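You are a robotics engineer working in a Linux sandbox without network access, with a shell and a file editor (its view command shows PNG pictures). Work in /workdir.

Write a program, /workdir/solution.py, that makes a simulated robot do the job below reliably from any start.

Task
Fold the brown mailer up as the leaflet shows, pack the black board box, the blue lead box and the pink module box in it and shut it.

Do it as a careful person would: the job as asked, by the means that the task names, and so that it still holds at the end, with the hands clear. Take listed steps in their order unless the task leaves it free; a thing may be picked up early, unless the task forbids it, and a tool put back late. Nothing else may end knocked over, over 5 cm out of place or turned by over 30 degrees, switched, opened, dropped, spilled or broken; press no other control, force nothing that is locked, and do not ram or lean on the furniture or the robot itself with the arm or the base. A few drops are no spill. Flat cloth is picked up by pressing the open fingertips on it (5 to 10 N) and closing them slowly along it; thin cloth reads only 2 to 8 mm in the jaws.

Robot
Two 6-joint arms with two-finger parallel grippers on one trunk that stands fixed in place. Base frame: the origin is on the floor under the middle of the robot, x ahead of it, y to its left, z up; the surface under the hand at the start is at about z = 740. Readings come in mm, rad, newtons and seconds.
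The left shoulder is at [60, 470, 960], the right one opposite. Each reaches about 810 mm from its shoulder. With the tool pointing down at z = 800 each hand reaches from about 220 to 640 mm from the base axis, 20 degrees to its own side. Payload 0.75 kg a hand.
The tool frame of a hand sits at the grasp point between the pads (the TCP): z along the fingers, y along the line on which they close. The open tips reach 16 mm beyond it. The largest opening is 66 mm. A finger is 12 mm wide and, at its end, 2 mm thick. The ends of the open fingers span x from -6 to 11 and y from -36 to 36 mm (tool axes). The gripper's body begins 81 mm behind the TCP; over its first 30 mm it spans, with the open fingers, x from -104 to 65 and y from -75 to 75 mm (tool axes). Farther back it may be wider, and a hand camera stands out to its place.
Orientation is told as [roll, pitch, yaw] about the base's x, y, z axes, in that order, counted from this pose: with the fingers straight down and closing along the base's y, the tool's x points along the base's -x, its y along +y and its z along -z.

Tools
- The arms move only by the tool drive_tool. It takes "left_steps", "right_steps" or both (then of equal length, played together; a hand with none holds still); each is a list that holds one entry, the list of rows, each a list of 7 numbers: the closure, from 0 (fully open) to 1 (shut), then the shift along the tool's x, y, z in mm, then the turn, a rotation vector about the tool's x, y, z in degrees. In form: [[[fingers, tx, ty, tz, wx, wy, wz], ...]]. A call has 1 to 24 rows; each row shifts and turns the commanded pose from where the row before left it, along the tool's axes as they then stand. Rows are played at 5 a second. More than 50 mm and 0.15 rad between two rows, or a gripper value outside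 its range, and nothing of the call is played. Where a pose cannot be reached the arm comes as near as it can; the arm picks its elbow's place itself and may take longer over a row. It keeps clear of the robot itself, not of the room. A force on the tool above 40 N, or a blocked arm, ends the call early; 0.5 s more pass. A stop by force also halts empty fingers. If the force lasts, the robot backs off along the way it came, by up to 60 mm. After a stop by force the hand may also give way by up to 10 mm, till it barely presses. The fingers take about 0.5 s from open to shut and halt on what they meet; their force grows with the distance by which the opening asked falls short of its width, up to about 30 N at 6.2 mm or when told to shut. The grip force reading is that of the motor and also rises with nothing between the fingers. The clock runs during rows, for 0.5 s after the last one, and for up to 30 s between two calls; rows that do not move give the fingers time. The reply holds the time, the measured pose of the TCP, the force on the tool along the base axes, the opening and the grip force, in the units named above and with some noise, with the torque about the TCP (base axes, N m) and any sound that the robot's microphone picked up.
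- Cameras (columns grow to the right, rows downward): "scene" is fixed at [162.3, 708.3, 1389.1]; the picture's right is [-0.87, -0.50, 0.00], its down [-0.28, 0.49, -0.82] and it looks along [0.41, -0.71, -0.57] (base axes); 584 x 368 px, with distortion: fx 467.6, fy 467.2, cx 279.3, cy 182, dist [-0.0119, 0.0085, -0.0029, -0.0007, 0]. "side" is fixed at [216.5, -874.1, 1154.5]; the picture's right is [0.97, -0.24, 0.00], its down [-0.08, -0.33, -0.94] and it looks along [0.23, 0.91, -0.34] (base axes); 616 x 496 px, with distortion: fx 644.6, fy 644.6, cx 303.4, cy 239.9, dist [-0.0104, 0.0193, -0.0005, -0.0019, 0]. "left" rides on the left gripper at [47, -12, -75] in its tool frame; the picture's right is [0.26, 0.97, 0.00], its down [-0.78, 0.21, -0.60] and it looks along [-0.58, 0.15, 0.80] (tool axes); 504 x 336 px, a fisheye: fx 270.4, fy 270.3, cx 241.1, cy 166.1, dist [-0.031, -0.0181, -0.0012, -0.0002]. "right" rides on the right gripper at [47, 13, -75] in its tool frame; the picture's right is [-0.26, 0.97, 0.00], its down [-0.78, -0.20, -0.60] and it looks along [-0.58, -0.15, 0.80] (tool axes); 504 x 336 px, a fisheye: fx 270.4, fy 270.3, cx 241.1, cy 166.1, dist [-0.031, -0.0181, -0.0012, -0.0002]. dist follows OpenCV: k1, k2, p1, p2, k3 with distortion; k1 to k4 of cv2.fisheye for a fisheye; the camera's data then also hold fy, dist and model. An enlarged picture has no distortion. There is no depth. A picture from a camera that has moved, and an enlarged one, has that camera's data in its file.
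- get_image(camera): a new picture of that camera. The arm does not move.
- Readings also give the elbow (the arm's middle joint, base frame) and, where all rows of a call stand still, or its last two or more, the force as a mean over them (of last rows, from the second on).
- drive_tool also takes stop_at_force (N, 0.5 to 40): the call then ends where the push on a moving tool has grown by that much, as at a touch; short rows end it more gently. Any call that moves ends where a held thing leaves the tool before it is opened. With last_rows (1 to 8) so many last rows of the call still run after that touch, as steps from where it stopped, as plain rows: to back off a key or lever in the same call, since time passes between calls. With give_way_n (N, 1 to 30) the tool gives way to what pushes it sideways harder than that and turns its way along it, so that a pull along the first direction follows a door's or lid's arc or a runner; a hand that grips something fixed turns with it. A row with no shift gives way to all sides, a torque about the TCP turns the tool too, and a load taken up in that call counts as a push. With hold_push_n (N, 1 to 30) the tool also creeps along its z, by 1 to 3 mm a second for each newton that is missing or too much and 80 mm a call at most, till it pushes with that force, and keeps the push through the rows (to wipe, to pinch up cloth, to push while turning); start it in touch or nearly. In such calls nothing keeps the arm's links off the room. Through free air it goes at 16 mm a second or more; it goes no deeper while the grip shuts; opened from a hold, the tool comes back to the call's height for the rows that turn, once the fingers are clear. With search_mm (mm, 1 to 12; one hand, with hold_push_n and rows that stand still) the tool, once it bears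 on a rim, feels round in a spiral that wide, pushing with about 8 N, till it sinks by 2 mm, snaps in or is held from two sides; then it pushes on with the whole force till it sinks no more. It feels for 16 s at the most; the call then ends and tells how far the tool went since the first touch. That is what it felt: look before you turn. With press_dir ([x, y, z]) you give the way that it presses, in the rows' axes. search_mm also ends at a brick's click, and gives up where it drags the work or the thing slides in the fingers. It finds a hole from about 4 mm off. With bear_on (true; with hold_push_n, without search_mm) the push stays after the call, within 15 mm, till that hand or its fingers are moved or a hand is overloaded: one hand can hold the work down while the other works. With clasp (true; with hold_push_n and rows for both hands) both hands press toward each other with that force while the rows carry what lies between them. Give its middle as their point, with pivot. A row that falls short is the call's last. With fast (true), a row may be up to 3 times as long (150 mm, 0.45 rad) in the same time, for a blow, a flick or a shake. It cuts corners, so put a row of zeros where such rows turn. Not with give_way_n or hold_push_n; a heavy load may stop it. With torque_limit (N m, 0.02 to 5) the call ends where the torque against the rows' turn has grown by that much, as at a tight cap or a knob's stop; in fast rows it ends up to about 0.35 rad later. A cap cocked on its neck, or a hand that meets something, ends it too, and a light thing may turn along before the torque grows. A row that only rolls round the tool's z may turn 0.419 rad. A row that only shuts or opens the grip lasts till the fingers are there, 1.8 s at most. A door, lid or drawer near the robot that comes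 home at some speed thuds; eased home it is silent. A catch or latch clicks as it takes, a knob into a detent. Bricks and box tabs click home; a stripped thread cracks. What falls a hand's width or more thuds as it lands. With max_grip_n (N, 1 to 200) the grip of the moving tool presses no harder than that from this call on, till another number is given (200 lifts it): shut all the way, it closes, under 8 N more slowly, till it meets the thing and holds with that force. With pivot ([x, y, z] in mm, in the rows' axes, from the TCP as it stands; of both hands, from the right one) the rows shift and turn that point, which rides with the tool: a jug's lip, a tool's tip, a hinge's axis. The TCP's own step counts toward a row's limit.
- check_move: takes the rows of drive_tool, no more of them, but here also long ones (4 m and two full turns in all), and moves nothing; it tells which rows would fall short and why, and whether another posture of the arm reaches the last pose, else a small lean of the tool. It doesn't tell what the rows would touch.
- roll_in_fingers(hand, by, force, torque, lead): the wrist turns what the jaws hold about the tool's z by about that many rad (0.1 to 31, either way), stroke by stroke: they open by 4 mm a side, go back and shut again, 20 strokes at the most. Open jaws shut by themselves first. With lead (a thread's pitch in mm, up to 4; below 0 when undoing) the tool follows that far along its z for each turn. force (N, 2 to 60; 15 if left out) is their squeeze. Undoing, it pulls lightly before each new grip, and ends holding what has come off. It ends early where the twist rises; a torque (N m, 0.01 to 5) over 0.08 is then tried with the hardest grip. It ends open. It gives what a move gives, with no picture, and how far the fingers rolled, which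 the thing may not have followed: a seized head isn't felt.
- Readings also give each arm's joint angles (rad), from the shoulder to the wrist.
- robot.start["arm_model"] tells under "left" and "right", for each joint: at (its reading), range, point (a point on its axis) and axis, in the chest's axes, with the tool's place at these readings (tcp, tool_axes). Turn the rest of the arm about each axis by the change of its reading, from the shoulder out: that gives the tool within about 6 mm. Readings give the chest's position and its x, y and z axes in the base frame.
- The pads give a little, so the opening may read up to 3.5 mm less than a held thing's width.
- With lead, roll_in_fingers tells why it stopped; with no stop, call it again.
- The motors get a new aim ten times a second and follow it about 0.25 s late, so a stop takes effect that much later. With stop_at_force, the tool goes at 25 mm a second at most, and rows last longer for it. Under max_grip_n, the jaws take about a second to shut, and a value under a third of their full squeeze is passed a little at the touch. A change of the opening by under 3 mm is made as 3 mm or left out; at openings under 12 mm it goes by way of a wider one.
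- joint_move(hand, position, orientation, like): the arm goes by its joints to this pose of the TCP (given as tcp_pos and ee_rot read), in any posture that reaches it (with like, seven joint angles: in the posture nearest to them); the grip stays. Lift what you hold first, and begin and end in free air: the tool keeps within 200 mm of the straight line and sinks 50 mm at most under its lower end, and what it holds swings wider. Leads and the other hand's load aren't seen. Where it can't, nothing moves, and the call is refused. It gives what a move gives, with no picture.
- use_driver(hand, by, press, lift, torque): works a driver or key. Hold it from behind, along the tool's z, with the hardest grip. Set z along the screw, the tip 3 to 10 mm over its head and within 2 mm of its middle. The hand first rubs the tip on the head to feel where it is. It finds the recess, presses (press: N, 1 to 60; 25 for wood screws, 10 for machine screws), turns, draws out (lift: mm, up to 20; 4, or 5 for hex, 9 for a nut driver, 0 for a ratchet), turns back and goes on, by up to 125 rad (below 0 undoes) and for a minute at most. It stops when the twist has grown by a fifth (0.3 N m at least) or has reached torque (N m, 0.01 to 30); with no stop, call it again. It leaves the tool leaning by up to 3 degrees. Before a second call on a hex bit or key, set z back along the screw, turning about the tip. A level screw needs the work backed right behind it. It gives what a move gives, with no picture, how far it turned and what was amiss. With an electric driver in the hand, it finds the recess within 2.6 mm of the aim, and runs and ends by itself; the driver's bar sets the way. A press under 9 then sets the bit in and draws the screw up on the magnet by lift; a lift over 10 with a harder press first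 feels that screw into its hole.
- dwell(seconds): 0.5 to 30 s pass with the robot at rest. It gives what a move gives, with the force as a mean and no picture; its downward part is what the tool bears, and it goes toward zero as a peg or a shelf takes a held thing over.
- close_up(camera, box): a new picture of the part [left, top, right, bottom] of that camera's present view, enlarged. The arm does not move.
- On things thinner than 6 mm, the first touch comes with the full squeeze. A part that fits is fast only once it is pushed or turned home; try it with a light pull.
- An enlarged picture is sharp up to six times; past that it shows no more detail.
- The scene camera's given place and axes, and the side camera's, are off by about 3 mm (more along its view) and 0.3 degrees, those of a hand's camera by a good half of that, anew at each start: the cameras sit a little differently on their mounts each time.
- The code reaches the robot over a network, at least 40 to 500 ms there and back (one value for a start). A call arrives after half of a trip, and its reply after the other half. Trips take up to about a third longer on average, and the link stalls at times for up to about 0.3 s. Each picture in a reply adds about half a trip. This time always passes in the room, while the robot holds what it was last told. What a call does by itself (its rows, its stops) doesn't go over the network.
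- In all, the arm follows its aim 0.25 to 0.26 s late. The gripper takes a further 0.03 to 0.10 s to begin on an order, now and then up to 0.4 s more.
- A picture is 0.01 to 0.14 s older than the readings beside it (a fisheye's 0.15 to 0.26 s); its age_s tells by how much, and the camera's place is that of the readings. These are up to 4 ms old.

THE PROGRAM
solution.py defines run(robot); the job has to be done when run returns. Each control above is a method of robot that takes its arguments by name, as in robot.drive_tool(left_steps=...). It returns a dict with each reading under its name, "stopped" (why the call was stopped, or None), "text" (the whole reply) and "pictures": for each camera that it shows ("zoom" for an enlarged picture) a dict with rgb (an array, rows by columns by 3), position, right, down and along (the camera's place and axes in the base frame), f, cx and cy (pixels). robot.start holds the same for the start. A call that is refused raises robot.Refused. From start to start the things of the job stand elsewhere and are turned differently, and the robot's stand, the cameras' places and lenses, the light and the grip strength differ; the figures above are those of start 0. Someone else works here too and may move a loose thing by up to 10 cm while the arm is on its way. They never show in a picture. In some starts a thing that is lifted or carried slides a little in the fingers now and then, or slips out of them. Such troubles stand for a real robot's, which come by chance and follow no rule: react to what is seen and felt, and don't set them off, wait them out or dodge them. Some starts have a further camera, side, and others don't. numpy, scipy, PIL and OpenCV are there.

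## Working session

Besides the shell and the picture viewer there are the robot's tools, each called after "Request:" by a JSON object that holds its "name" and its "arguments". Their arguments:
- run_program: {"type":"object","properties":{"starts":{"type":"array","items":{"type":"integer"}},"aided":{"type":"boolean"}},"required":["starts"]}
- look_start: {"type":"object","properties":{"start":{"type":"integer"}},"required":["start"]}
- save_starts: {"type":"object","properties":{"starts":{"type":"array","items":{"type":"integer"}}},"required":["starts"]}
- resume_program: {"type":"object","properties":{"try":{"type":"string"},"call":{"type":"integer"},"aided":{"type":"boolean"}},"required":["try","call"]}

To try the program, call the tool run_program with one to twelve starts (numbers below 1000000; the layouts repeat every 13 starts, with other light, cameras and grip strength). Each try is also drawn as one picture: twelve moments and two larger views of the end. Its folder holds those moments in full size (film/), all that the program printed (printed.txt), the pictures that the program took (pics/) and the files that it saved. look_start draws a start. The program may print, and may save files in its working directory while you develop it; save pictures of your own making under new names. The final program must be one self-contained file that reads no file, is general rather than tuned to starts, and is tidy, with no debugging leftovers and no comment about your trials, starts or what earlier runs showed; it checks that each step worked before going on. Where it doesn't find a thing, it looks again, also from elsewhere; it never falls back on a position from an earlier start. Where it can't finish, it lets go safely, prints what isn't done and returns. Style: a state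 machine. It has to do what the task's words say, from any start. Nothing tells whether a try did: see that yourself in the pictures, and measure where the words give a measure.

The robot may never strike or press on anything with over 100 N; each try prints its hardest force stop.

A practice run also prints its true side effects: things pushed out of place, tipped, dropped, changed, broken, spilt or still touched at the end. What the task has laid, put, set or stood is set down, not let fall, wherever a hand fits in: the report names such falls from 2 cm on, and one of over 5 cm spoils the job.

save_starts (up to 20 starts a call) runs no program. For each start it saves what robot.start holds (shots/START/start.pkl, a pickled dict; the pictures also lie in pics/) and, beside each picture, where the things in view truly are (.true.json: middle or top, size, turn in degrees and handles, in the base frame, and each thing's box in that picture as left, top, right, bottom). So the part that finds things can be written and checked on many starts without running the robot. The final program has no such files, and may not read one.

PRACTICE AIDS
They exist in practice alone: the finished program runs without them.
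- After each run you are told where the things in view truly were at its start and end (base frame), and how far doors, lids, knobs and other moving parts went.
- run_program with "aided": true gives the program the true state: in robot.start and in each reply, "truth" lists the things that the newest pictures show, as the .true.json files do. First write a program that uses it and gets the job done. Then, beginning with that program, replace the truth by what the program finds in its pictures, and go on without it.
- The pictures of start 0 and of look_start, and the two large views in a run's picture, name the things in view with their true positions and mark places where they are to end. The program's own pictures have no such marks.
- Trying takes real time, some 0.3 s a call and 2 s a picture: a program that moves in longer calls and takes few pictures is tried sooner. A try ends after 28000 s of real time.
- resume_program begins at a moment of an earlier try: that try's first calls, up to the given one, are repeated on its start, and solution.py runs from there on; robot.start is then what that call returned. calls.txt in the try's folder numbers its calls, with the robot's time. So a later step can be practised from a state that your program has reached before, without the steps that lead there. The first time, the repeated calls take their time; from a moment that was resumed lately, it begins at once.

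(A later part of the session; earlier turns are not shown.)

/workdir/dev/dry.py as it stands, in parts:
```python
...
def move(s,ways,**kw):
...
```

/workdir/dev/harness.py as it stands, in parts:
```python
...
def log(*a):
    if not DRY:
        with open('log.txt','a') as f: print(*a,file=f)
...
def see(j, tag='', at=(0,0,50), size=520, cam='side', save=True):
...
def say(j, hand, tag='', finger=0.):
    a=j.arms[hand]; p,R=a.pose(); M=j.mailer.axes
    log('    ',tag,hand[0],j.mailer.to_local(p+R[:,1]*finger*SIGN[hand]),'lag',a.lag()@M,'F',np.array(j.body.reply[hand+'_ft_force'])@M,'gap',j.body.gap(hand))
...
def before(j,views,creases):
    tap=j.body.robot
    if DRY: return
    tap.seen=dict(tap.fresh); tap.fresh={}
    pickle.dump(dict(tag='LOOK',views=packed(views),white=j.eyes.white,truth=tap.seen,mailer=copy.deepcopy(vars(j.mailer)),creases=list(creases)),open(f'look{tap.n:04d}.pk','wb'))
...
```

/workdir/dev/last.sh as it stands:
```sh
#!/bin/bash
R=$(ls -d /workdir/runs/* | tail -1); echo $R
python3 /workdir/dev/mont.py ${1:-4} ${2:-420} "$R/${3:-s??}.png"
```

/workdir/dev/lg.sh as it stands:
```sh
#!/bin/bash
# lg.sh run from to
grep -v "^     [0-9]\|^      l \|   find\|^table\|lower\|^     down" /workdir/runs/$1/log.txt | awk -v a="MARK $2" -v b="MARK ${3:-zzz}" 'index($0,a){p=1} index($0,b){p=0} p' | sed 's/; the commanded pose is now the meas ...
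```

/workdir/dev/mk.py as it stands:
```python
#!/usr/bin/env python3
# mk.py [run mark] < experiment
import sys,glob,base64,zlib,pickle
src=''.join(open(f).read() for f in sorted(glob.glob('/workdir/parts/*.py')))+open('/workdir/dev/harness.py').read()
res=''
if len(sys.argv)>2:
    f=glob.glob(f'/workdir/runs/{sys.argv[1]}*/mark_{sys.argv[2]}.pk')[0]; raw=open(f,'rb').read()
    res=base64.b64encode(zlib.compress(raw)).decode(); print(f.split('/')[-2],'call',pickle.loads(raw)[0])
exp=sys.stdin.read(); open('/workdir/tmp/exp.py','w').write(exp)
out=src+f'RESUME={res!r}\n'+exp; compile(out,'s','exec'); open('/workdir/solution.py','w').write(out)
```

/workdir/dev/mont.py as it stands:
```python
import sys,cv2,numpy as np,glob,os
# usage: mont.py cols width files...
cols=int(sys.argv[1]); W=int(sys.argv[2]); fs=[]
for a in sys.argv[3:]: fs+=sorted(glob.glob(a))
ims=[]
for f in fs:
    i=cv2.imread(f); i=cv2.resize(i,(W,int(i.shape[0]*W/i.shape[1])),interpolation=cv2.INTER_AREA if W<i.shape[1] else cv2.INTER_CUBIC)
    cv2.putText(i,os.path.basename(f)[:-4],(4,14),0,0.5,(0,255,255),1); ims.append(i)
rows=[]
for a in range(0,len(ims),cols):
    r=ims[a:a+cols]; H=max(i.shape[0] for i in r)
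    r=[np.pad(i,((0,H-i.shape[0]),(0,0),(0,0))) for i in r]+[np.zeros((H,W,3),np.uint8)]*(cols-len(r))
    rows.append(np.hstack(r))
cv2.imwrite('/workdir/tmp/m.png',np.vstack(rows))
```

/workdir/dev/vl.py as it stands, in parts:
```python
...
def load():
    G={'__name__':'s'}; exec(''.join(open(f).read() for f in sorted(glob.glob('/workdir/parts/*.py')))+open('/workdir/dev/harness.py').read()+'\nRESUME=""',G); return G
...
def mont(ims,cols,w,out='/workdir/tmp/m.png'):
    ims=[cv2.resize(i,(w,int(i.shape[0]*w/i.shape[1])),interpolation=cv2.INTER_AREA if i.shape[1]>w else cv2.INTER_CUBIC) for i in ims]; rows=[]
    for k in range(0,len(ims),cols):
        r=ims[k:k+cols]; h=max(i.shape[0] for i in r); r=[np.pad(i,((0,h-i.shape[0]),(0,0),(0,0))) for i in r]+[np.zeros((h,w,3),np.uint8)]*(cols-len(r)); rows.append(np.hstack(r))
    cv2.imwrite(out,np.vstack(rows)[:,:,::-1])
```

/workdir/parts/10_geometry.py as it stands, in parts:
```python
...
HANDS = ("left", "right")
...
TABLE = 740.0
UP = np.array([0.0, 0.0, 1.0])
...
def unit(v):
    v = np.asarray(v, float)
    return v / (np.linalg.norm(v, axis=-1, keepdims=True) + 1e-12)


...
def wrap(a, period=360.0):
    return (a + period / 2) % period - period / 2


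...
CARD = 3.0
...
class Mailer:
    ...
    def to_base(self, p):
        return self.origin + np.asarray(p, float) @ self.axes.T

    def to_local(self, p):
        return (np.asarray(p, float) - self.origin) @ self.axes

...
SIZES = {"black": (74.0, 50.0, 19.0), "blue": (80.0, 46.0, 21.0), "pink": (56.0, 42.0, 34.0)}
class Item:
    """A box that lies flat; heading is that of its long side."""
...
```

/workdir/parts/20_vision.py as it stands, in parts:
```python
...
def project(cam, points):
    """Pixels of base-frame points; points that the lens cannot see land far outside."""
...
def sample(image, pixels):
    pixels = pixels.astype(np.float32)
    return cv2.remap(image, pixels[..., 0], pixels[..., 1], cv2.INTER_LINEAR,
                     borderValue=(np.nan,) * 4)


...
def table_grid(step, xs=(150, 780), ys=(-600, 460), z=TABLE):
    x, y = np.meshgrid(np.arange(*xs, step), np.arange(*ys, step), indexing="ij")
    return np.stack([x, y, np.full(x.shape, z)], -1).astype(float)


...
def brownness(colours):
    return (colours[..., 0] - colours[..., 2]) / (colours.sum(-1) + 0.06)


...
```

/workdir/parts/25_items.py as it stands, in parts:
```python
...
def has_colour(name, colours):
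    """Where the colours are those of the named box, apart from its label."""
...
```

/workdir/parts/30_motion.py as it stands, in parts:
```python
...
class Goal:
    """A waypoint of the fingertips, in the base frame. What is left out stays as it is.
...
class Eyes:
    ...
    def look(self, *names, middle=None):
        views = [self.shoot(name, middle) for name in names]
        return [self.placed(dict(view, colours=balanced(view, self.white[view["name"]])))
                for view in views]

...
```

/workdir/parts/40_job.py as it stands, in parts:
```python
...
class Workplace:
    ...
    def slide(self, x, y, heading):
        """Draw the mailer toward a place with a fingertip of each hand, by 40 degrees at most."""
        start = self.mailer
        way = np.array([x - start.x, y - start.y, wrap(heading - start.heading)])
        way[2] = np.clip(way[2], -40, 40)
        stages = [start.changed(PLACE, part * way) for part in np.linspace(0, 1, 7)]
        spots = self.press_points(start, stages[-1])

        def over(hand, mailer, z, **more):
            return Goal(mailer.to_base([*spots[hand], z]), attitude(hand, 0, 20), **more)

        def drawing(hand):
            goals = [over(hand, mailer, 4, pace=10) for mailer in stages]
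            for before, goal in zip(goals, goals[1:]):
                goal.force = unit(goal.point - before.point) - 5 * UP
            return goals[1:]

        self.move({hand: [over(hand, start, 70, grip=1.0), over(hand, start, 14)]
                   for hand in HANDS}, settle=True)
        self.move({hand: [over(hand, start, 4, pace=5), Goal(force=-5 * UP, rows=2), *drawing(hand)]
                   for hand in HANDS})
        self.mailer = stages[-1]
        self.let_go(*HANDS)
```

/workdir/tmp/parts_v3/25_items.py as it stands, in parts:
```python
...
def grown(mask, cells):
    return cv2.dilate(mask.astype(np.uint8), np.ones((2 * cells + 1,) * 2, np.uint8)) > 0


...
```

```bash
cd /workdir; cat > tmp/v3.py <<'E'
import sys; sys.path.insert(0,'dev'); from vl import *
G=load(); ims=[]
d=look(G,'runs/061_start12/look0187.pk'); ims+=[d['views'][i]['rgb'] for i in (0,4,-1)]
for f in sorted(glob.glob('runs/061_start4/look*.pk')):
    d=look(G,f)
    if d['tag']=='inbox': ims.append(d['views'][0]['rgb'])
mont(ims,3,500)
E
python3 tmp/v3.py
```

```text
(no output)
```

View /workdir/tmp/m.png

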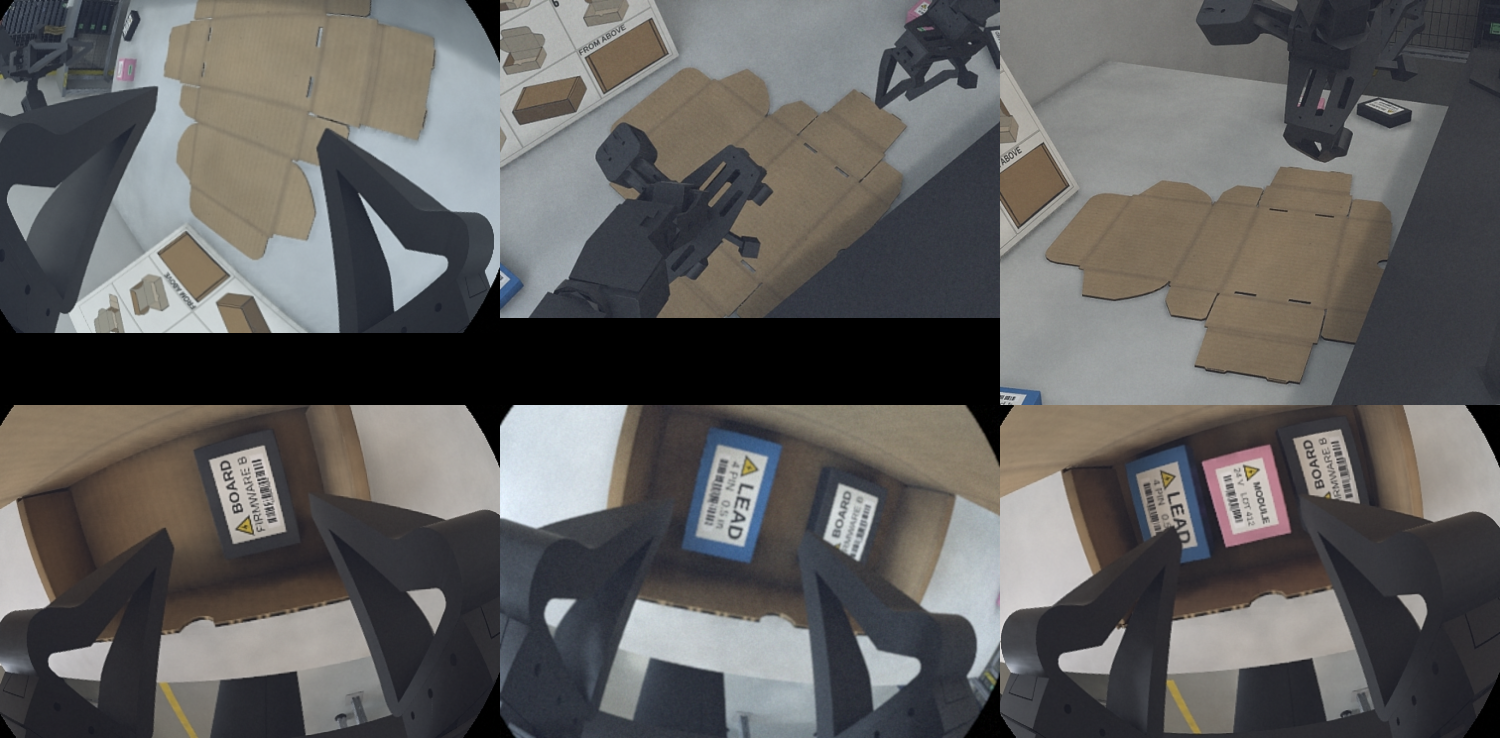

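```bash
cd /workdir; cat > tmp/v4.py <<'E'
import sys; sys.path.insert(0,'dev'); from vl import *
G=load(); ims=[]
for f,k in [a.split(':') for a in sys.argv[1:]]:
    d=look(G,f); c=d['views'][int(k)]; g=G['table_grid'](1.,(420,760),(-260,220)); im=np.nan_to_num(G['sample'](c['rgb'].astype(np.float32),G['project'](c,g))).astype(np.uint8).copy()
    for x in range(500,760,50): cv2.line(im,(0,x-420),(480,x-420),(255,0,0) if x==600 else (0,160,0),1)
    for y in range(-200,220,100): cv2.line(im,(y+260,0),(y+260,340),(255,0,0) if y==0 else (0,160,0),1)
    ims.append(np.ascontiguousarray(im[::-1,::-1]))
mont(ims,3,480)
E
python3 tmp/v4.py runs/061_start12/look0105.pk:4 runs/061_start12/look0119.pk:4 runs/061_start12/look0187.pk:4 runs/059_start12/look0124.pk:4 runs/059_start12/look0137.pk:4 runs/059_start12/look0151.pk:4
```

```text
(no output)
```

View /workdir/tmp/m.png

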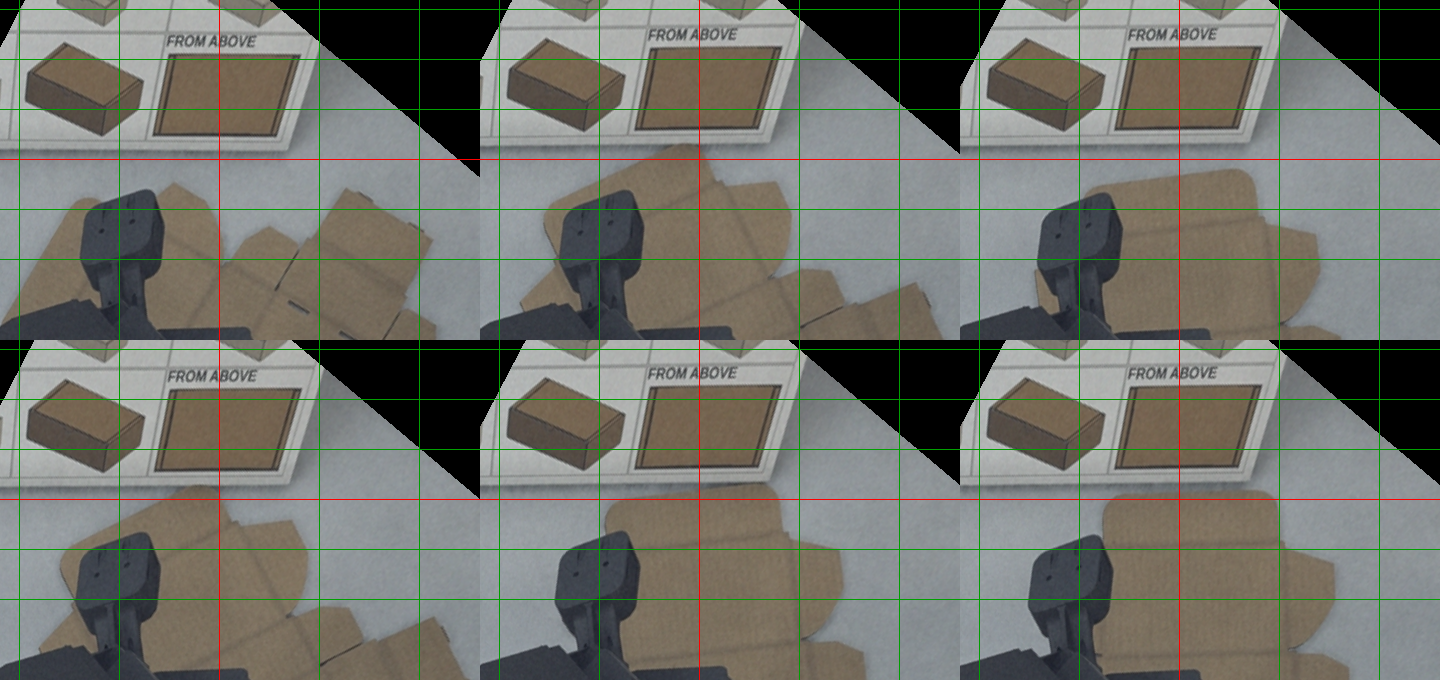

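```bash
cd /workdir; dev/lg.sh 061_start12 centre_3303 centre_3306 | grep -v LOOK; sed -n '120,124p' runs/061_start12/calls.txt | cut -c1-200
python3 - <<'E'
import sys; sys.path.insert(0,'dev'); from ed import *
rep('parts/40_job.py',('''        self.mailer = stages[-1]
''','''        for h in HANDS: say(self,h,f'slid {spots[h]}')
        self.mailer = stages[-1]
'''),('''        self.move({hand: [over(hand, start, 4, pace=5), Goal(force=-5 * UP, rows=2), *drawing(hand)]
                   for hand in HANDS})
''','''        self.move({hand: [over(hand, start, 4, pace=5), Goal(force=-5 * UP, rows=2)] for hand in HANDS})
        for h in HANDS: say(self,h,f'press {spots[h]}')
        see(self,'press',at=(0,100,30),size=400)
        self.move({hand: drawing(hand) for hand in HANDS})
'''))
E
echo "SEE=True; UNTIL='centre_3305'" | python3 dev/mk.py 061_start12 centre_3304
```

```text
MARK centre_3303 119 t=175
MARK centre_3304 133 t=196
MARK centre_3305 146 t=217
120 181.6 s drive_tool
121 182.6 s drive_tool
122 183.6 s drive_tool
123 184.5 s drive_tool
124 188.8 s drive_tool
061_start12 call 133
```

Request:
{"name": "resume_program", "arguments": {"try": "061_start12", "call": 133, "aided": true}}

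```text
start 12: the program ran to its end; ended at 219 s after 16 calls; force stops 0; side effects: none; picture: runs/062_start12/film.png
truly, at the start (base frame, mm): brown mailer middle [429.0, -142.0, 741.0], turned -4.0 degrees; black board box middle [290.0, -478.0, 749.0], turned -31.0 degrees; brown mailer inside top [429.0, -138.0, 743.0], turned -4.0 degrees; blue lead box middle [525.0, 289.0, 750.0], turned 37.0 degrees; pink module box middle [280.0, -291.0, 757.0], turned 112.0 degrees; brown mailer left lid wing middle [327.0, 35.0, 741.0], turned to 0.0 degrees (shut 90.0, open 0.0); brown mailer lid middle [440.0, 27.0, 741.0], turned to -0.0 degrees (shut 90.0, open 0.0); brown mailer tuck flap middle [445.0, 107.0, 741.0], turned to -0.0 degrees (shut 90.0, open 0.0); brown mailer left back ear middle [310.0, -50.0, 741.0], turned to 0.0 degrees (shut 90.0, open 0.0); brown mailer back wall middle [435.0, -56.0, 741.0], turned to -0.0 degrees (shut 90.0, open 0.0); brown mailer left front ear middle [299.0, -218.0, 741.0], turned to -0.0 degrees (shut 90.0, open 0.0); brown mailer left outer wall middle [297.0, -134.0, 741.0], turned to -0.0 degrees (shut 90.0, open 0.0); brown mailer right lid wing middle [553.0, 21.0, 741.0], turned to 0.0 degrees (shut 90.0, open 0.0); brown mailer left wall top middle [265.0, -132.0, 741.0], turned to 0.0 degrees (shut 90.0, open 0.0); brown mailer front wall middle [424.0, -227.0, 741.0], turned to 0.0 degrees (shut 90.0, open 0.0); brown mailer left inner wall middle [233.0, -130.0, 741.0], turned to 0.0 degrees (shut 90.0, open 0.0)
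truly, at the end (base frame, mm): brown mailer middle [305.0, -23.0, 742.0], turned -82.0 degrees; black board box middle [290.0, -478.0, 749.0], turned -31.0 degrees; brown mailer inside top [309.0, -22.0, 743.0], turned -82.0 degrees; blue lead box middle [471.0, 341.0, 750.0], turned 13.0 degrees; pink module box middle [406.0, -420.0, 757.0], turned -172.0 degrees; brown mailer right front ear middle [239.0, -158.0, 742.0], turned to 0.1 degrees (shut 90.0, open 0.0); brown mailer left outer wall middle [287.0, 109.0, 742.0], turned to 0.0 degrees (shut 90.0, open 0.0); brown mailer left front ear middle [204.0, 89.0, 742.0], turned to 0.0 degrees (shut 90.0, open 0.0); brown mailer left wall top middle [282.0, 141.0, 742.0], turned to -0.1 degrees (shut 90.0, open 0.0); brown mailer right outer wall middle [323.0, -154.0, 742.0], turned to 0.0 degrees (shut 90.0, open 0.0); brown mailer left inner wall middle [278.0, 172.0, 742.0], turned to 0.1 degrees (shut 90.0, open 0.0); brown mailer right wall top middle [328.0, -186.0, 742.0], turned to -0.0 degrees (shut 90.0, open 0.0); brown mailer right inner wall middle [332.0, -217.0, 741.0], turned to 0.0 degrees (shut 90.0, open 0.0); brown mailer front wall middle [220.0, -35.0, 742.0], turned to 0.1 degrees (shut 90.0, open 0.0); brown mailer left back ear middle [371.0, 113.0, 742.0], turned to 0.0 degrees (shut 90.0, open 0.0); brown mailer right back ear middle [406.0, -135.0, 742.0], turned to 0.0 degrees (shut 90.0, open 0.0)
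truly, parts that move: brown mailer left lid wing turns from 90 (shut) to 0 (open) degrees: 0 at the start, 0 to 0.1 on the way, 0.1 at the end; brown mailer lid turns from 90 (shut) to 0 (open) degrees: -0 at the start, -0 to -0 on the way, -0 at the end; brown mailer tuck flap turns from 90 (shut) to 0 (open) degrees: -0 at the start, -0.1 to -0 on the way, 0 at the end; brown mailer left back ear turns from 90 (shut) to 0 (open) degrees: 0 at the start, 0 to 0 on the way, 0 at the end; brown mailer back wall turns from 90 (shut) to 0 (open) degrees: -0 at the start, -0 to -0 on the way, 0 at the end; brown mailer left front ear turns from 90 (shut) to 0 (open) degrees: -0 at the start, -0 to -0 on the way, 0 at the end; brown mailer left outer wall turns from 90 (shut) to 0 (open) degrees: -0 at the start, -0 to -0 on the way, 0 at the end; brown mailer right lid wing turns from 90 (shut) to 0 (open) degrees: 0 at the start, 0 to 0.1 on the way, 0.1 at the end
 .. centre_3305
```

```bash
cd /workdir; cut -c1-150 runs/062_start12/log.txt; dev/last.sh 1 600
```

```text
MARK centre_3304 133 t=0
     press (0, 195) l [  1.7 194.7   4.3] lag [ 1.7 -0.3  0.3] F [-1.5  2.   1.1] gap 0.0
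     press (0, -195) r [   2.8 -195.5    3.8] lag [ 2.8 -0.5 -0.2] F [-0.4  0.7  3.4] gap 0.0
  T 0 press (306.0, -25.0, 742.0, 12.0, 0) 
     slid (0, 195) l [ 69.4 191.7   4.1] lag [-0.6  3.   0.1] F [-1.2  2.7  0.6] gap 0.0
     slid (0, -195) r [ -14.7 -192.6    3.4] lag [-3.   0.  -0.6] F [ 2.5 -1.3  1. ] gap 0.0
LOOK 149 300 -22 8.2 err -4.8 1.2 0.2 |
MARK centre_3305 149 t=217
real 14.82600450515747
/workdir/runs/062_start12
```

View /workdir/tmp/m.png

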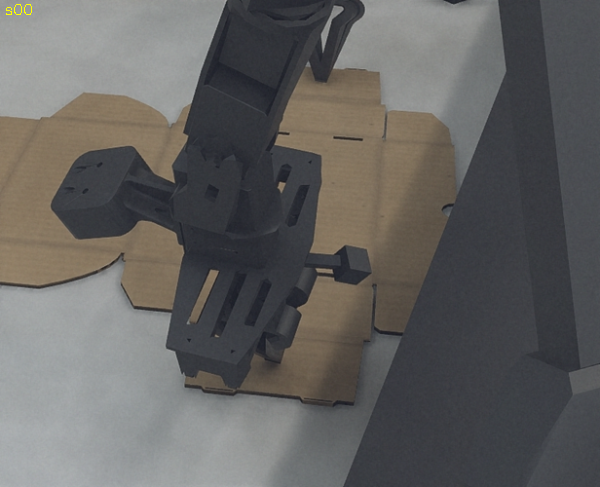

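```bash
cd /workdir; python3 - <<'E'
import sys; sys.path.insert(0,'dev'); from ed import *
rep('parts/40_job.py',('''        self.move({hand: [over(hand, start, 4, pace=5), Goal(force=-5 * UP, rows=2)] for hand in HANDS})
        for h in HANDS: say(self,h,f'press {spots[h]}')
        see(self,'press',at=(0,100,30),size=400)
        self.move({hand: drawing(hand) for hand in HANDS})
''','''        self.move({hand: [over(hand, start, 1, pace=5), Goal(force=-6 * UP, rows=2), *drawing(hand)]
                   for hand in HANDS})
'''),('over(hand, mailer, 4, pace=10)','over(hand, mailer, 1, pace=10)'),('unit(goal.point - before.point) - 5 * UP','1.7 * unit(goal.point - before.point) - 6 * UP'),("f'slid {spots[h]}'","f'drew {spots[h]}'"))
open('parts/25_items.py','a').write('''

def find_in_tray(views, mailer, name):
    """The named box in the folded mailer, known by its white label and the colour round that."""
    grid = mailer.to_base(table_grid(1, (-55, 56), (-96, 97), CARD + SIZES[name][2]))
    found = []
    for cam in views:
        colours = sample(cam["colours"], project(cam, grid))
        white = (colours.min(-1) > 0.4) & (np.abs(brownness(colours)) < 0.05)
        mask = ~grown(~grown(white & ~has_colour("pink", colours), 3), 3)
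        for blob in cv2.findContours(mask.astype(np.uint8), cv2.RETR_EXTERNAL, cv2.CHAIN_APPROX_NONE)[0]:
            corners = cv2.boxPoints(cv2.minAreaRect(blob))
            label = cv2.fillConvexPoly(np.zeros(mask.shape, np.uint8), np.int32(corners), 1) > 0
            share = has_colour(name, colours[grown(label, 4) & ~grown(label, 1)]).mean()
            dv, du = max(np.diff(corners, axis=0), key=np.linalg.norm)
            x, y, _ = grid[label].mean(0)
            if label.sum() > 700: log('   tray',name,label.sum(),round(share,2),mailer.to_local([x,y,TABLE])[:2],round(wrap(np.degrees(np.arctan2(dv, du)),180)))
            if 700 < label.sum() < 3200 and share > 0.5:
                heading = mailer.heading + wrap(np.degrees(np.arctan2(dv, du)), 180)
                found.append((share * label.sum(), Item(name, x, y, heading, floor=TABLE + CARD)))
    return max(found, key=lambda seen: seen[0], default=(0, None))[1]
''')
E
cat > tmp/v5.py <<'E'
import sys; sys.path.insert(0,'dev'); from vl import *
G=load(); G['log']=print; np.set_printoptions(precision=1,suppress=True)
for f in sorted(glob.glob(sys.argv[1]+'/look*.pk')):
    d=look(G,f)
    if d['tag']!='inbox': continue
    p=d['mailer']; m=G['Mailer'](p['x'],p['y'],p['heading'],p['angles']); T=d['truth']; t=T['brown mailer']; tm=G['Mailer'](*t['centre'][:2],t['yaw']+90)
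    print(f[-20:],[(n[:4],tm.to_local(i['centre'])[:2]) for n,i in T.items() if 'box' in n and abs(tm.to_local(i['centre'])[1])<100])
    for n in G['SIZES']: G['log']=lambda *a:a[3]>.3 and print(*a); G['find_in_tray'](d['views'],m,n)
E
python3 tmp/v5.py 'runs/061_start[14]'
```

```text
1_start1/look0542.pk [('blac', array([  7.5, -43.3]))]
   tray black 2016 1.0 [  6.5 -42.5] 0
1_start1/look0596.pk [('blac', array([  6.5, -42.3])), ('blue', array([ 5.4, 40.8]))]
   tray black 1404 0.7 [ 17.  -43.5] 0
   tray blue 1980 1.0 [ 6.5 41. ] 0
1_start1/look0655.pk [('blac', array([  9.1, -53.4])), ('blue', array([ 6.6, 46.8])), ('pink', array([6. , 0.8]))]
   tray black 1516 0.7 [ 14.5 -52.5] 2
   tray blue 2372 0.49 [ 5.9 44.3] -2
   tray pink 1218 1.0 [4.5 2. ] 0
1_start4/look0558.pk [('blac', array([  3.7, -43.3]))]
   tray black 2131 1.0 [  3.3 -46. ] 2
1_start4/look0616.pk [('blac', array([  3.7, -44.3])), ('blue', array([ 4.1, 40.8]))]
   tray black 1482 0.69 [ 14.  -46.5] 0
   tray blue 2079 1.0 [ 4.1 40.2] -1
1_start4/look0744.pk [('blac', array([  5. , -57.3])), ('blue', array([ 6.9, 54.7])), ('pink', array([ 1.9, -1.1]))]
   tray black 1671 0.7 [ 12. -58.] 3
   tray blue 2036 0.76 [ 7.2 56. ] -3
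   tray pink 1218 1.0 [ 1.5 -1. ] 0
```

```bash
cd /workdir && wc -l parts/*.py dev/*.py && cat parts/10_geometry.py parts/25_items.py
```

```text
   256 parts/10_geometry.py
   226 parts/20_vision.py
    91 parts/22_track.py
   110 parts/25_items.py
   242 parts/30_motion.py
   248 parts/40_job.py
   262 parts/50_walls.py
   279 parts/60_pack.py
   232 parts/70_states.py
    87 dev/base0.py
    64 dev/blank.py
    27 dev/clr.py
    73 dev/dry.py
     7 dev/ed.py
   114 dev/harness.py
    32 dev/kin.py
   128 dev/lib1.py
     4 dev/matplotlib_free.py
    10 dev/mk.py
    14 dev/mont.py
    49 dev/opt.py
    42 dev/sweep.py
    16 dev/vl.py
  2613 total
import re
from contextlib import suppress

import cv2
import numpy as np
from scipy.optimize import least_squares
from scipy.spatial.transform import Rotation

HANDS = ("left", "right")
SIGN = {"left": 1, "right": -1}
OTHER = {"left": "right", "right": "left"}
TABLE = 740.0
UP = np.array([0.0, 0.0, 1.0])
DOWNWARD = np.diag([-1.0, 1.0, -1.0])


# ---------------------------------------------------------------- geometry

def unit(v):
    v = np.asarray(v, float)
    return v / (np.linalg.norm(v, axis=-1, keepdims=True) + 1e-12)


def sind(a):
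    return np.sin(np.radians(a))


def cosd(a):
    return np.cos(np.radians(a))


def wrap(a, period=360.0):
    return (a + period / 2) % period - period / 2


def from_rotvec(v):
    t = np.linalg.norm(v)
    if t < 1e-12:
        return np.eye(3)
    x, y, z = np.asarray(v) / t
    k = np.array([[0, -z, y], [z, 0, -x], [-y, x, 0]])
    return np.eye(3) + np.sin(t) * k + (1 - np.cos(t)) * k @ k


def to_rotvec(m):
    return Rotation.from_matrix(m).as_rotvec()


def turn(axis, degrees):
    return from_rotvec(unit(axis) * np.radians(degrees))


def attitude(hand, yaw=0.0, lean=0.0, pitch=0.0, roll=0.0):
    """Tool axes, told for the left hand and mirrored for the right. From pointing down, roll
    spins the tool, pitch swings the fingers ahead, lean swings them inward, and yaw turns all
    that about the vertical."""
    s = SIGN[hand]
    return (turn(UP, s * yaw) @ turn([-s, 0, 0], lean) @ turn([0, -1, 0], pitch)
            @ turn(UP, s * roll) @ DOWNWARD)


class Kinematics:
    """The six turning joints of one arm, from robot.start["arm_model"]."""

    JOINTS = [0, 1, 3, 4, 5, 6]

    def __init__(self, start, hand):
        model = start["arm_model"][hand]
        chest = np.array([0.0, 0.0, round(start["chest position"][2])])
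        self.home = np.array(model["at"])[self.JOINTS]
        self.limits = np.array(model["range"])[self.JOINTS]
        self.points = np.array(model["point"])[self.JOINTS] + chest
        self.axes = unit(np.array(model["axis"])[self.JOINTS])
        self.tcp = np.array(model["tcp"]) + chest
        self.tool = Rotation.from_matrix(np.array(model["tool_axes"]).T).as_matrix()

    def chain(self, q):
        """TCP, tool axes, and each joint's point and axis."""
        rot, shift, points, axes = np.eye(3), np.zeros(3), [], []
        for point, axis, angle in zip(self.points, self.axes, q - self.home):
            points.append(rot @ point + shift)
            axes.append(rot @ axis)
            step = from_rotvec(axis * angle)
            shift = shift + rot @ (point - step @ point)
            rot = rot @ step
        return rot @ self.tcp + shift, rot @ self.tool, np.array(points), np.array(axes)

    def forward(self, q):
        return self.chain(q)[:2]

    def inverse(self, p, rot, q):
        """The joint angles nearest to q for a pose, and the miss in mm."""
        q = np.array(q, float)
        for _ in range(40):
            here, axes_now, points, axes = self.chain(q)
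            miss = np.r_[p - here, 200 * to_rotvec(rot @ axes_now.T)]
            if np.abs(miss).max() < 0.02:
                break
            jac = np.vstack([np.cross(axes, here - points).T, 200 * axes.T])
            step = np.linalg.solve(jac.T @ jac + 4 * np.eye(6), jac.T @ miss)
            step *= min(1.0, 0.4 / (np.abs(step).max() + 1e-12))
            q = np.clip(q + step, self.limits[:, 0] + 0.03, self.limits[:, 1] - 0.03)
        return q, float(np.linalg.norm(miss))


# ---------------------------------------------------------------- the mailer
# Its frame lies on the table under the middle of the floor panel: u toward the
# lid, v to the left, z up. Panels are given as they lie in the flat blank.

CARD = 3.0
WALL_U, WALL_V, WALL_H = 56.5, 103.2, 58.0
EAR_V, RIM_V, INNER_V, EDGE_V = 100.0, 161.4, 168.0, 225.0
LID_U, TUCK_U, WING_V = 114.5, 224.5, 91.5


def mirrored(half):
    return half + [(u, -v) for u, v in half[::-1] if v]


def make_panels():
    """name: (parent, a point of the crease, its axis, outline)."""
    panels = {
        "floor": (None, None, None, mirrored([(-WALL_U, WALL_V), (WALL_U, WALL_V)])),
        "front": ("floor", (-WALL_U, 0), (0, 1), mirrored(
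            [(-104, 0), (-107, 7.4), (-114.5, 10.5), (-114.5, 100.5), (-WALL_U, 100.5)])),
        "back": ("floor", (WALL_U, 0), (0, -1), mirrored([(WALL_U, 100.5), (LID_U, 100.5)])),
        "lid": ("back", (LID_U, 0), (0, -1), mirrored([(LID_U, 93), (225.5, 93)])),
        "tuck": ("lid", (TUCK_U, 0), (0, -1), mirrored(
            [(TUCK_U, 88.5), (255, 88.5), (263, 87), (270.5, 82), (275.5, 75), (277, 66)])),
    }
    ear = [(59.5, EAR_V), (59.5, 149), (64, 153), (97, 153), (111, 128), (112.5, EAR_V)]
    wing = [(116, WING_V), (116, 95), (122, 108), (132, 120), (146, 132), (162, 141),
            (201, 141), (218.5, WING_V)]
    for side, s in SIGN.items():
        for name, parent, crease, outline in (
                ("front ear", "front", EAR_V, [(-u, v) for u, v in ear]),
                ("back ear", "back", EAR_V, ear),
                ("wing", "lid", WING_V, wing),
                ("outer", "floor", WALL_V,
                 [(-57.5, WALL_V), (-57.5, RIM_V + 1), (57.5, RIM_V + 1), (57.5, WALL_V)]),
                ("rim", side + " outer", RIM_V,
                 [(-54, RIM_V), (-54, INNER_V), (54, INNER_V), (54, RIM_V)]),
                ("inner", side + " rim", INNER_V,
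                 [(-54, INNER_V), (-51.5, EDGE_V), (-40, EDGE_V), (-38, 228), (-21, 228),
                  (-19, EDGE_V), (19, EDGE_V), (21, 228), (38, 228), (40, EDGE_V),
                  (51.5, EDGE_V), (54, INNER_V)])):
            panels[f"{side} {name}"] = (
                parent, (0, s * crease), (s, 0), [(u, s * v) for u, v in outline])
    return panels


PANELS = make_panels()
CREASES = [name for name in PANELS if name != "floor"]
PLACE = ("x", "y", "heading")


def sided(hand, name):
    """The full name of a panel, on that hand's side where there are two."""
    return name if name in PANELS else f"{hand} {name}"


def border_samples(outline, step):
    """Points along an outline and the outward normals there."""
    poly = np.array(outline, float)
    nxt = np.roll(poly, -1, 0)
    sense = np.sign((poly[:, 0] * nxt[:, 1] - poly[:, 1] * nxt[:, 0]).sum())
    points, normals = [], []
    for a, b in zip(poly, nxt):
        length = np.linalg.norm(b - a)
        if length < 8:
            continue
        t = (b - a) / length
        n = max(1, int((length - 3) // step))
        for d in (np.arange(n) + 0.5) / n * (length - 3) + 1.5:
            points.append([*(a + t * d), CARD / 2])
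            normals.append([sense * t[1], -sense * t[0], 0])
    return np.array(points), np.array(normals)


def dense_outline(outline, step=12.0):
    poly = np.array(outline, float)
    pieces = [np.linspace(a, b, int(np.linalg.norm(b - a) // step) + 1, endpoint=False)
              for a, b in zip(poly, np.roll(poly, -1, 0))]
    flat = np.vstack(pieces)
    return np.c_[flat, np.full(len(flat), CARD / 2)]


BORDERS = {name: border_samples(panel[3], 5.0) for name, panel in PANELS.items()}
OUTLINES = {name: dense_outline(panel[3]) for name, panel in PANELS.items()}


class Mailer:
    """Where the mailer lies and how far each crease is folded, in mm and degrees."""

    def __init__(self, x, y, heading, angles=None, z=TABLE):
        self.x, self.y, self.z, self.heading = x, y, z, heading
        self.angles = dict(angles or dict.fromkeys(CREASES, 0.0))

    @property
    def origin(self):
        return np.array([self.x, self.y, self.z])

    @property
    def axes(self):
        return turn(UP, self.heading)

    def to_base(self, p):
        return self.origin + np.asarray(p, float) @ self.axes.T

    def to_local(self, p):
        return (np.asarray(p, float) - self.origin) @ self.axes

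    def changed(self, keys=(), steps=()):
        """A copy with steps added to its place or to its creases."""
        other = Mailer(self.x, self.y, self.heading, self.angles, self.z)
        for key, step in zip(keys, steps):
            if key in other.angles:
                other.angles[key] += step
            else:
                setattr(other, key, getattr(other, key) + step)
        return other

    def supposing(self, angles):
        other = self.changed()
        other.angles.update(angles)
        return other

    def frames(self):
        """For each panel the rotation and shift that take blank points to the base frame."""
        frames = {"floor": (self.axes, self.origin)}
        for name in CREASES:
            parent, point, axis, _ = PANELS[name]
            rot, shift = frames[parent]
            fold = turn([*axis, 0], self.angles[name])
            point = np.array([*point, CARD / 2])
            frames[name] = (rot @ fold, shift + rot @ (point - fold @ point))
        return frames


# ---------------------------------------------------------------- the boxes to pack

SIZES = {"black": (74.0, 50.0, 19.0), "blue": (80.0, 46.0, 21.0), "pink": (56.0, 42.0, 34.0)}


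class Item:
    """A box that lies flat; heading is that of its long side."""

    def __init__(self, name, x, y, heading, size=None, floor=TABLE):
        self.name, self.heading, self.size = name, heading, size or SIZES[name]
        self.centre = np.array([x, y, floor + self.size[2] / 2])
        self.grip_height = max(5.0, self.size[2] - 16)
        self.hand, self.grasp = "left" if y > 0 else "right", None

    def corners(self):
        spans = np.array([(a, b, 0) for a in (-0.5, 0.5) for b in (-0.5, 0.5)]) * self.size
        return (self.centre + spans @ turn(UP, self.heading).T)[:, :2]


def hidden_pixels(cam, tcp, axes, gap):
    """What the hand's own fingers and the rim of its lens take from its camera's picture."""
    rows, columns = np.indices(cam["rgb"].shape[:2])
    hidden = (np.hypot(columns - cam["cx"], rows - cam["cy"]) > 0.94 * cam["f"]).astype(np.uint8)
    for side in (1, -1):
        points = np.array([(x, side * (gap / 2 + y), z) for z, xs, ys in FINGER_SECTIONS
                           for x in np.linspace(*xs, 5) for y in ys])
        pixels = project(cam, tcp + points @ axes.T)
        cv2.fillConvexPoly(hidden, cv2.convexHull(np.round(pixels).astype(np.int32)), 1)
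    return hidden > 0


def has_colour(name, colours):
    """Where the colours are those of the named box, apart from its label."""
    total = colours.sum(-1) + 0.06
    red, green, blue = np.moveaxis(colours, -1, 0) / total
    if name == "blue":
        return blue - red > 0.09
    if name == "pink":
        return (red - green > 0.04) & (blue - green > 0)
    return (total < 1.35) & (np.abs(blue - red) < 0.09) & (red - green < 0.03)


def item_outline(cam, x, y, heading, size):
    """The part of the table that a box covers as seen from a camera."""
    corners = np.array([(a, b, c) for a in (-0.5, 0.5) for b in (-0.5, 0.5) for c in (0, 1)])
    corners = [x, y, TABLE] + (corners * size) @ turn(UP, heading).T - cam["position"]
    shadow = cam["position"] + corners * ((TABLE - cam["position"][2]) / corners[:, 2:])
    return shadow[cv2.convexHull(shadow[:, :2].astype(np.float32), returnPoints=False)[:, 0], :2]


def beyond_outline(outline, points):
    """How far points lie outside a convex outline; below zero inside it."""
    normals = unit(np.roll(outline, -1, 0) - outline)[:, ::-1] * [1, -1]
    return (points @ normals.T - (outline * normals).sum(1)).max(1)


def fit_item(cam, name, rim):
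    """Fit a box, lying flat or on its side, to points of its outline: (miss in mm, item)."""
    length, width, height = SIZES[name]
    seen, fits = rim.mean(0), []
    for size, doubt in (((length, width, height), 0.0), ((length, height, width), 1.0)):
        def misses(x):
            return beyond_outline(item_outline(cam, *x, size), rim)

        guess = seen + (cam["position"][:2] - seen) * size[2] / 2 / (cam["position"][2] - TABLE)
        for heading in (0, 60, 120):
            fit = least_squares(misses, [*guess, heading], loss="soft_l1", max_nfev=15)
            fits.append((np.abs(fit.fun).mean() + doubt, Item(name, *fit.x, size)))
    return min(fits, key=lambda fit: fit[0])


def sightings(cam, name):
    """What in a picture may be the named box on the table, as (doubt, item)."""
    step = 1.5
    grid = table_grid(step, (200, 770), (-590, 440))
    colours = sample(cam["colours"], project(cam, grid))
    unseen = ~np.isfinite(colours).all(-1)
    if name != "black":
        unseen |= has_colour("black", colours) & (colours.sum(-1) < 0.9)
    mask = ~grown(~grown(has_colour(name, colours), 3), 3)
    usable, clear = grown(mask, 2) & ~grown(unseen, 2), ~grown(unseen, 2)
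    for blob in cv2.findContours(mask.astype(np.uint8), cv2.RETR_EXTERNAL, cv2.CHAIN_APPROX_NONE)[0]:
        hull = cv2.convexHull(blob)
        area = cv2.contourArea(hull) * step**2
        if not 1200 < area < 14000:
            continue
        inside = cv2.fillConvexPoly(np.zeros(mask.shape, np.uint8), hull, 1) > 0
        rim = grid[inside & grown(~inside, 1) & usable][::3, :2]
        around = colours[grown(inside, 5) & ~inside & clear]
        if min(len(rim), len(around)) < 20:
            continue
        miss, item = fit_item(cam, name, rim)
        outline = item_outline(cam, *item.centre[:2], item.heading, item.size)
        label = (colours[inside & ~grown(~inside, 4)].mean(-1) > 0.6).sum() * step**2
        yield (miss + 5 * abs(1 - area / cv2.contourArea(outline.astype(np.float32)))
               + 4 * (~is_table(around) & ~is_card(around)).mean()
               + 0.4 * np.linalg.norm(item.centre - cam["position"]) / cam["f"]
               + 2.5 * (name == "black" and label < 300)), item


def find_item(views, name):
    """The likeliest sighting of a box in these pictures, or None."""
    doubt, item = min((seen for cam in views for seen in sightings(cam, name)),
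                      key=lambda seen: seen[0], default=(np.inf, None))
    log('   find',name,f'{doubt:.1f}',item and (item.centre,round(item.heading),item.size[2]))
    return item if doubt < 5.5 else None


def find_in_tray(views, mailer, name):
    """The named box in the folded mailer, known by its white label and the colour round that."""
    grid = mailer.to_base(table_grid(1, (-55, 56), (-96, 97), CARD + SIZES[name][2]))
    found = []
    for cam in views:
        colours = sample(cam["colours"], project(cam, grid))
        white = (colours.min(-1) > 0.4) & (np.abs(brownness(colours)) < 0.05)
        mask = ~grown(~grown(white & ~has_colour("pink", colours), 3), 3)
        for blob in cv2.findContours(mask.astype(np.uint8), cv2.RETR_EXTERNAL, cv2.CHAIN_APPROX_NONE)[0]:
            corners = cv2.boxPoints(cv2.minAreaRect(blob))
            label = cv2.fillConvexPoly(np.zeros(mask.shape, np.uint8), np.int32(corners), 1) > 0
            share = has_colour(name, colours[grown(label, 4) & ~grown(label, 1)]).mean()
            dv, du = max(np.diff(corners, axis=0), key=np.linalg.norm)
            x, y, _ = grid[label].mean(0)
            if label.sum() > 700: log('   tray',name,label.sum(),round(share,2),mailer.to_local([x,y,TABLE])[:2],round(wrap(np.degrees(np.arctan2(dv, du)),180)))
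            if 700 < label.sum() < 3200 and share > 0.5:
                heading = mailer.heading + wrap(np.degrees(np.arctan2(dv, du)), 180)
                found.append((share * label.sum(), Item(name, x, y, heading, floor=TABLE + CARD)))
    return max(found, key=lambda seen: seen[0], default=(0, None))[1]
```

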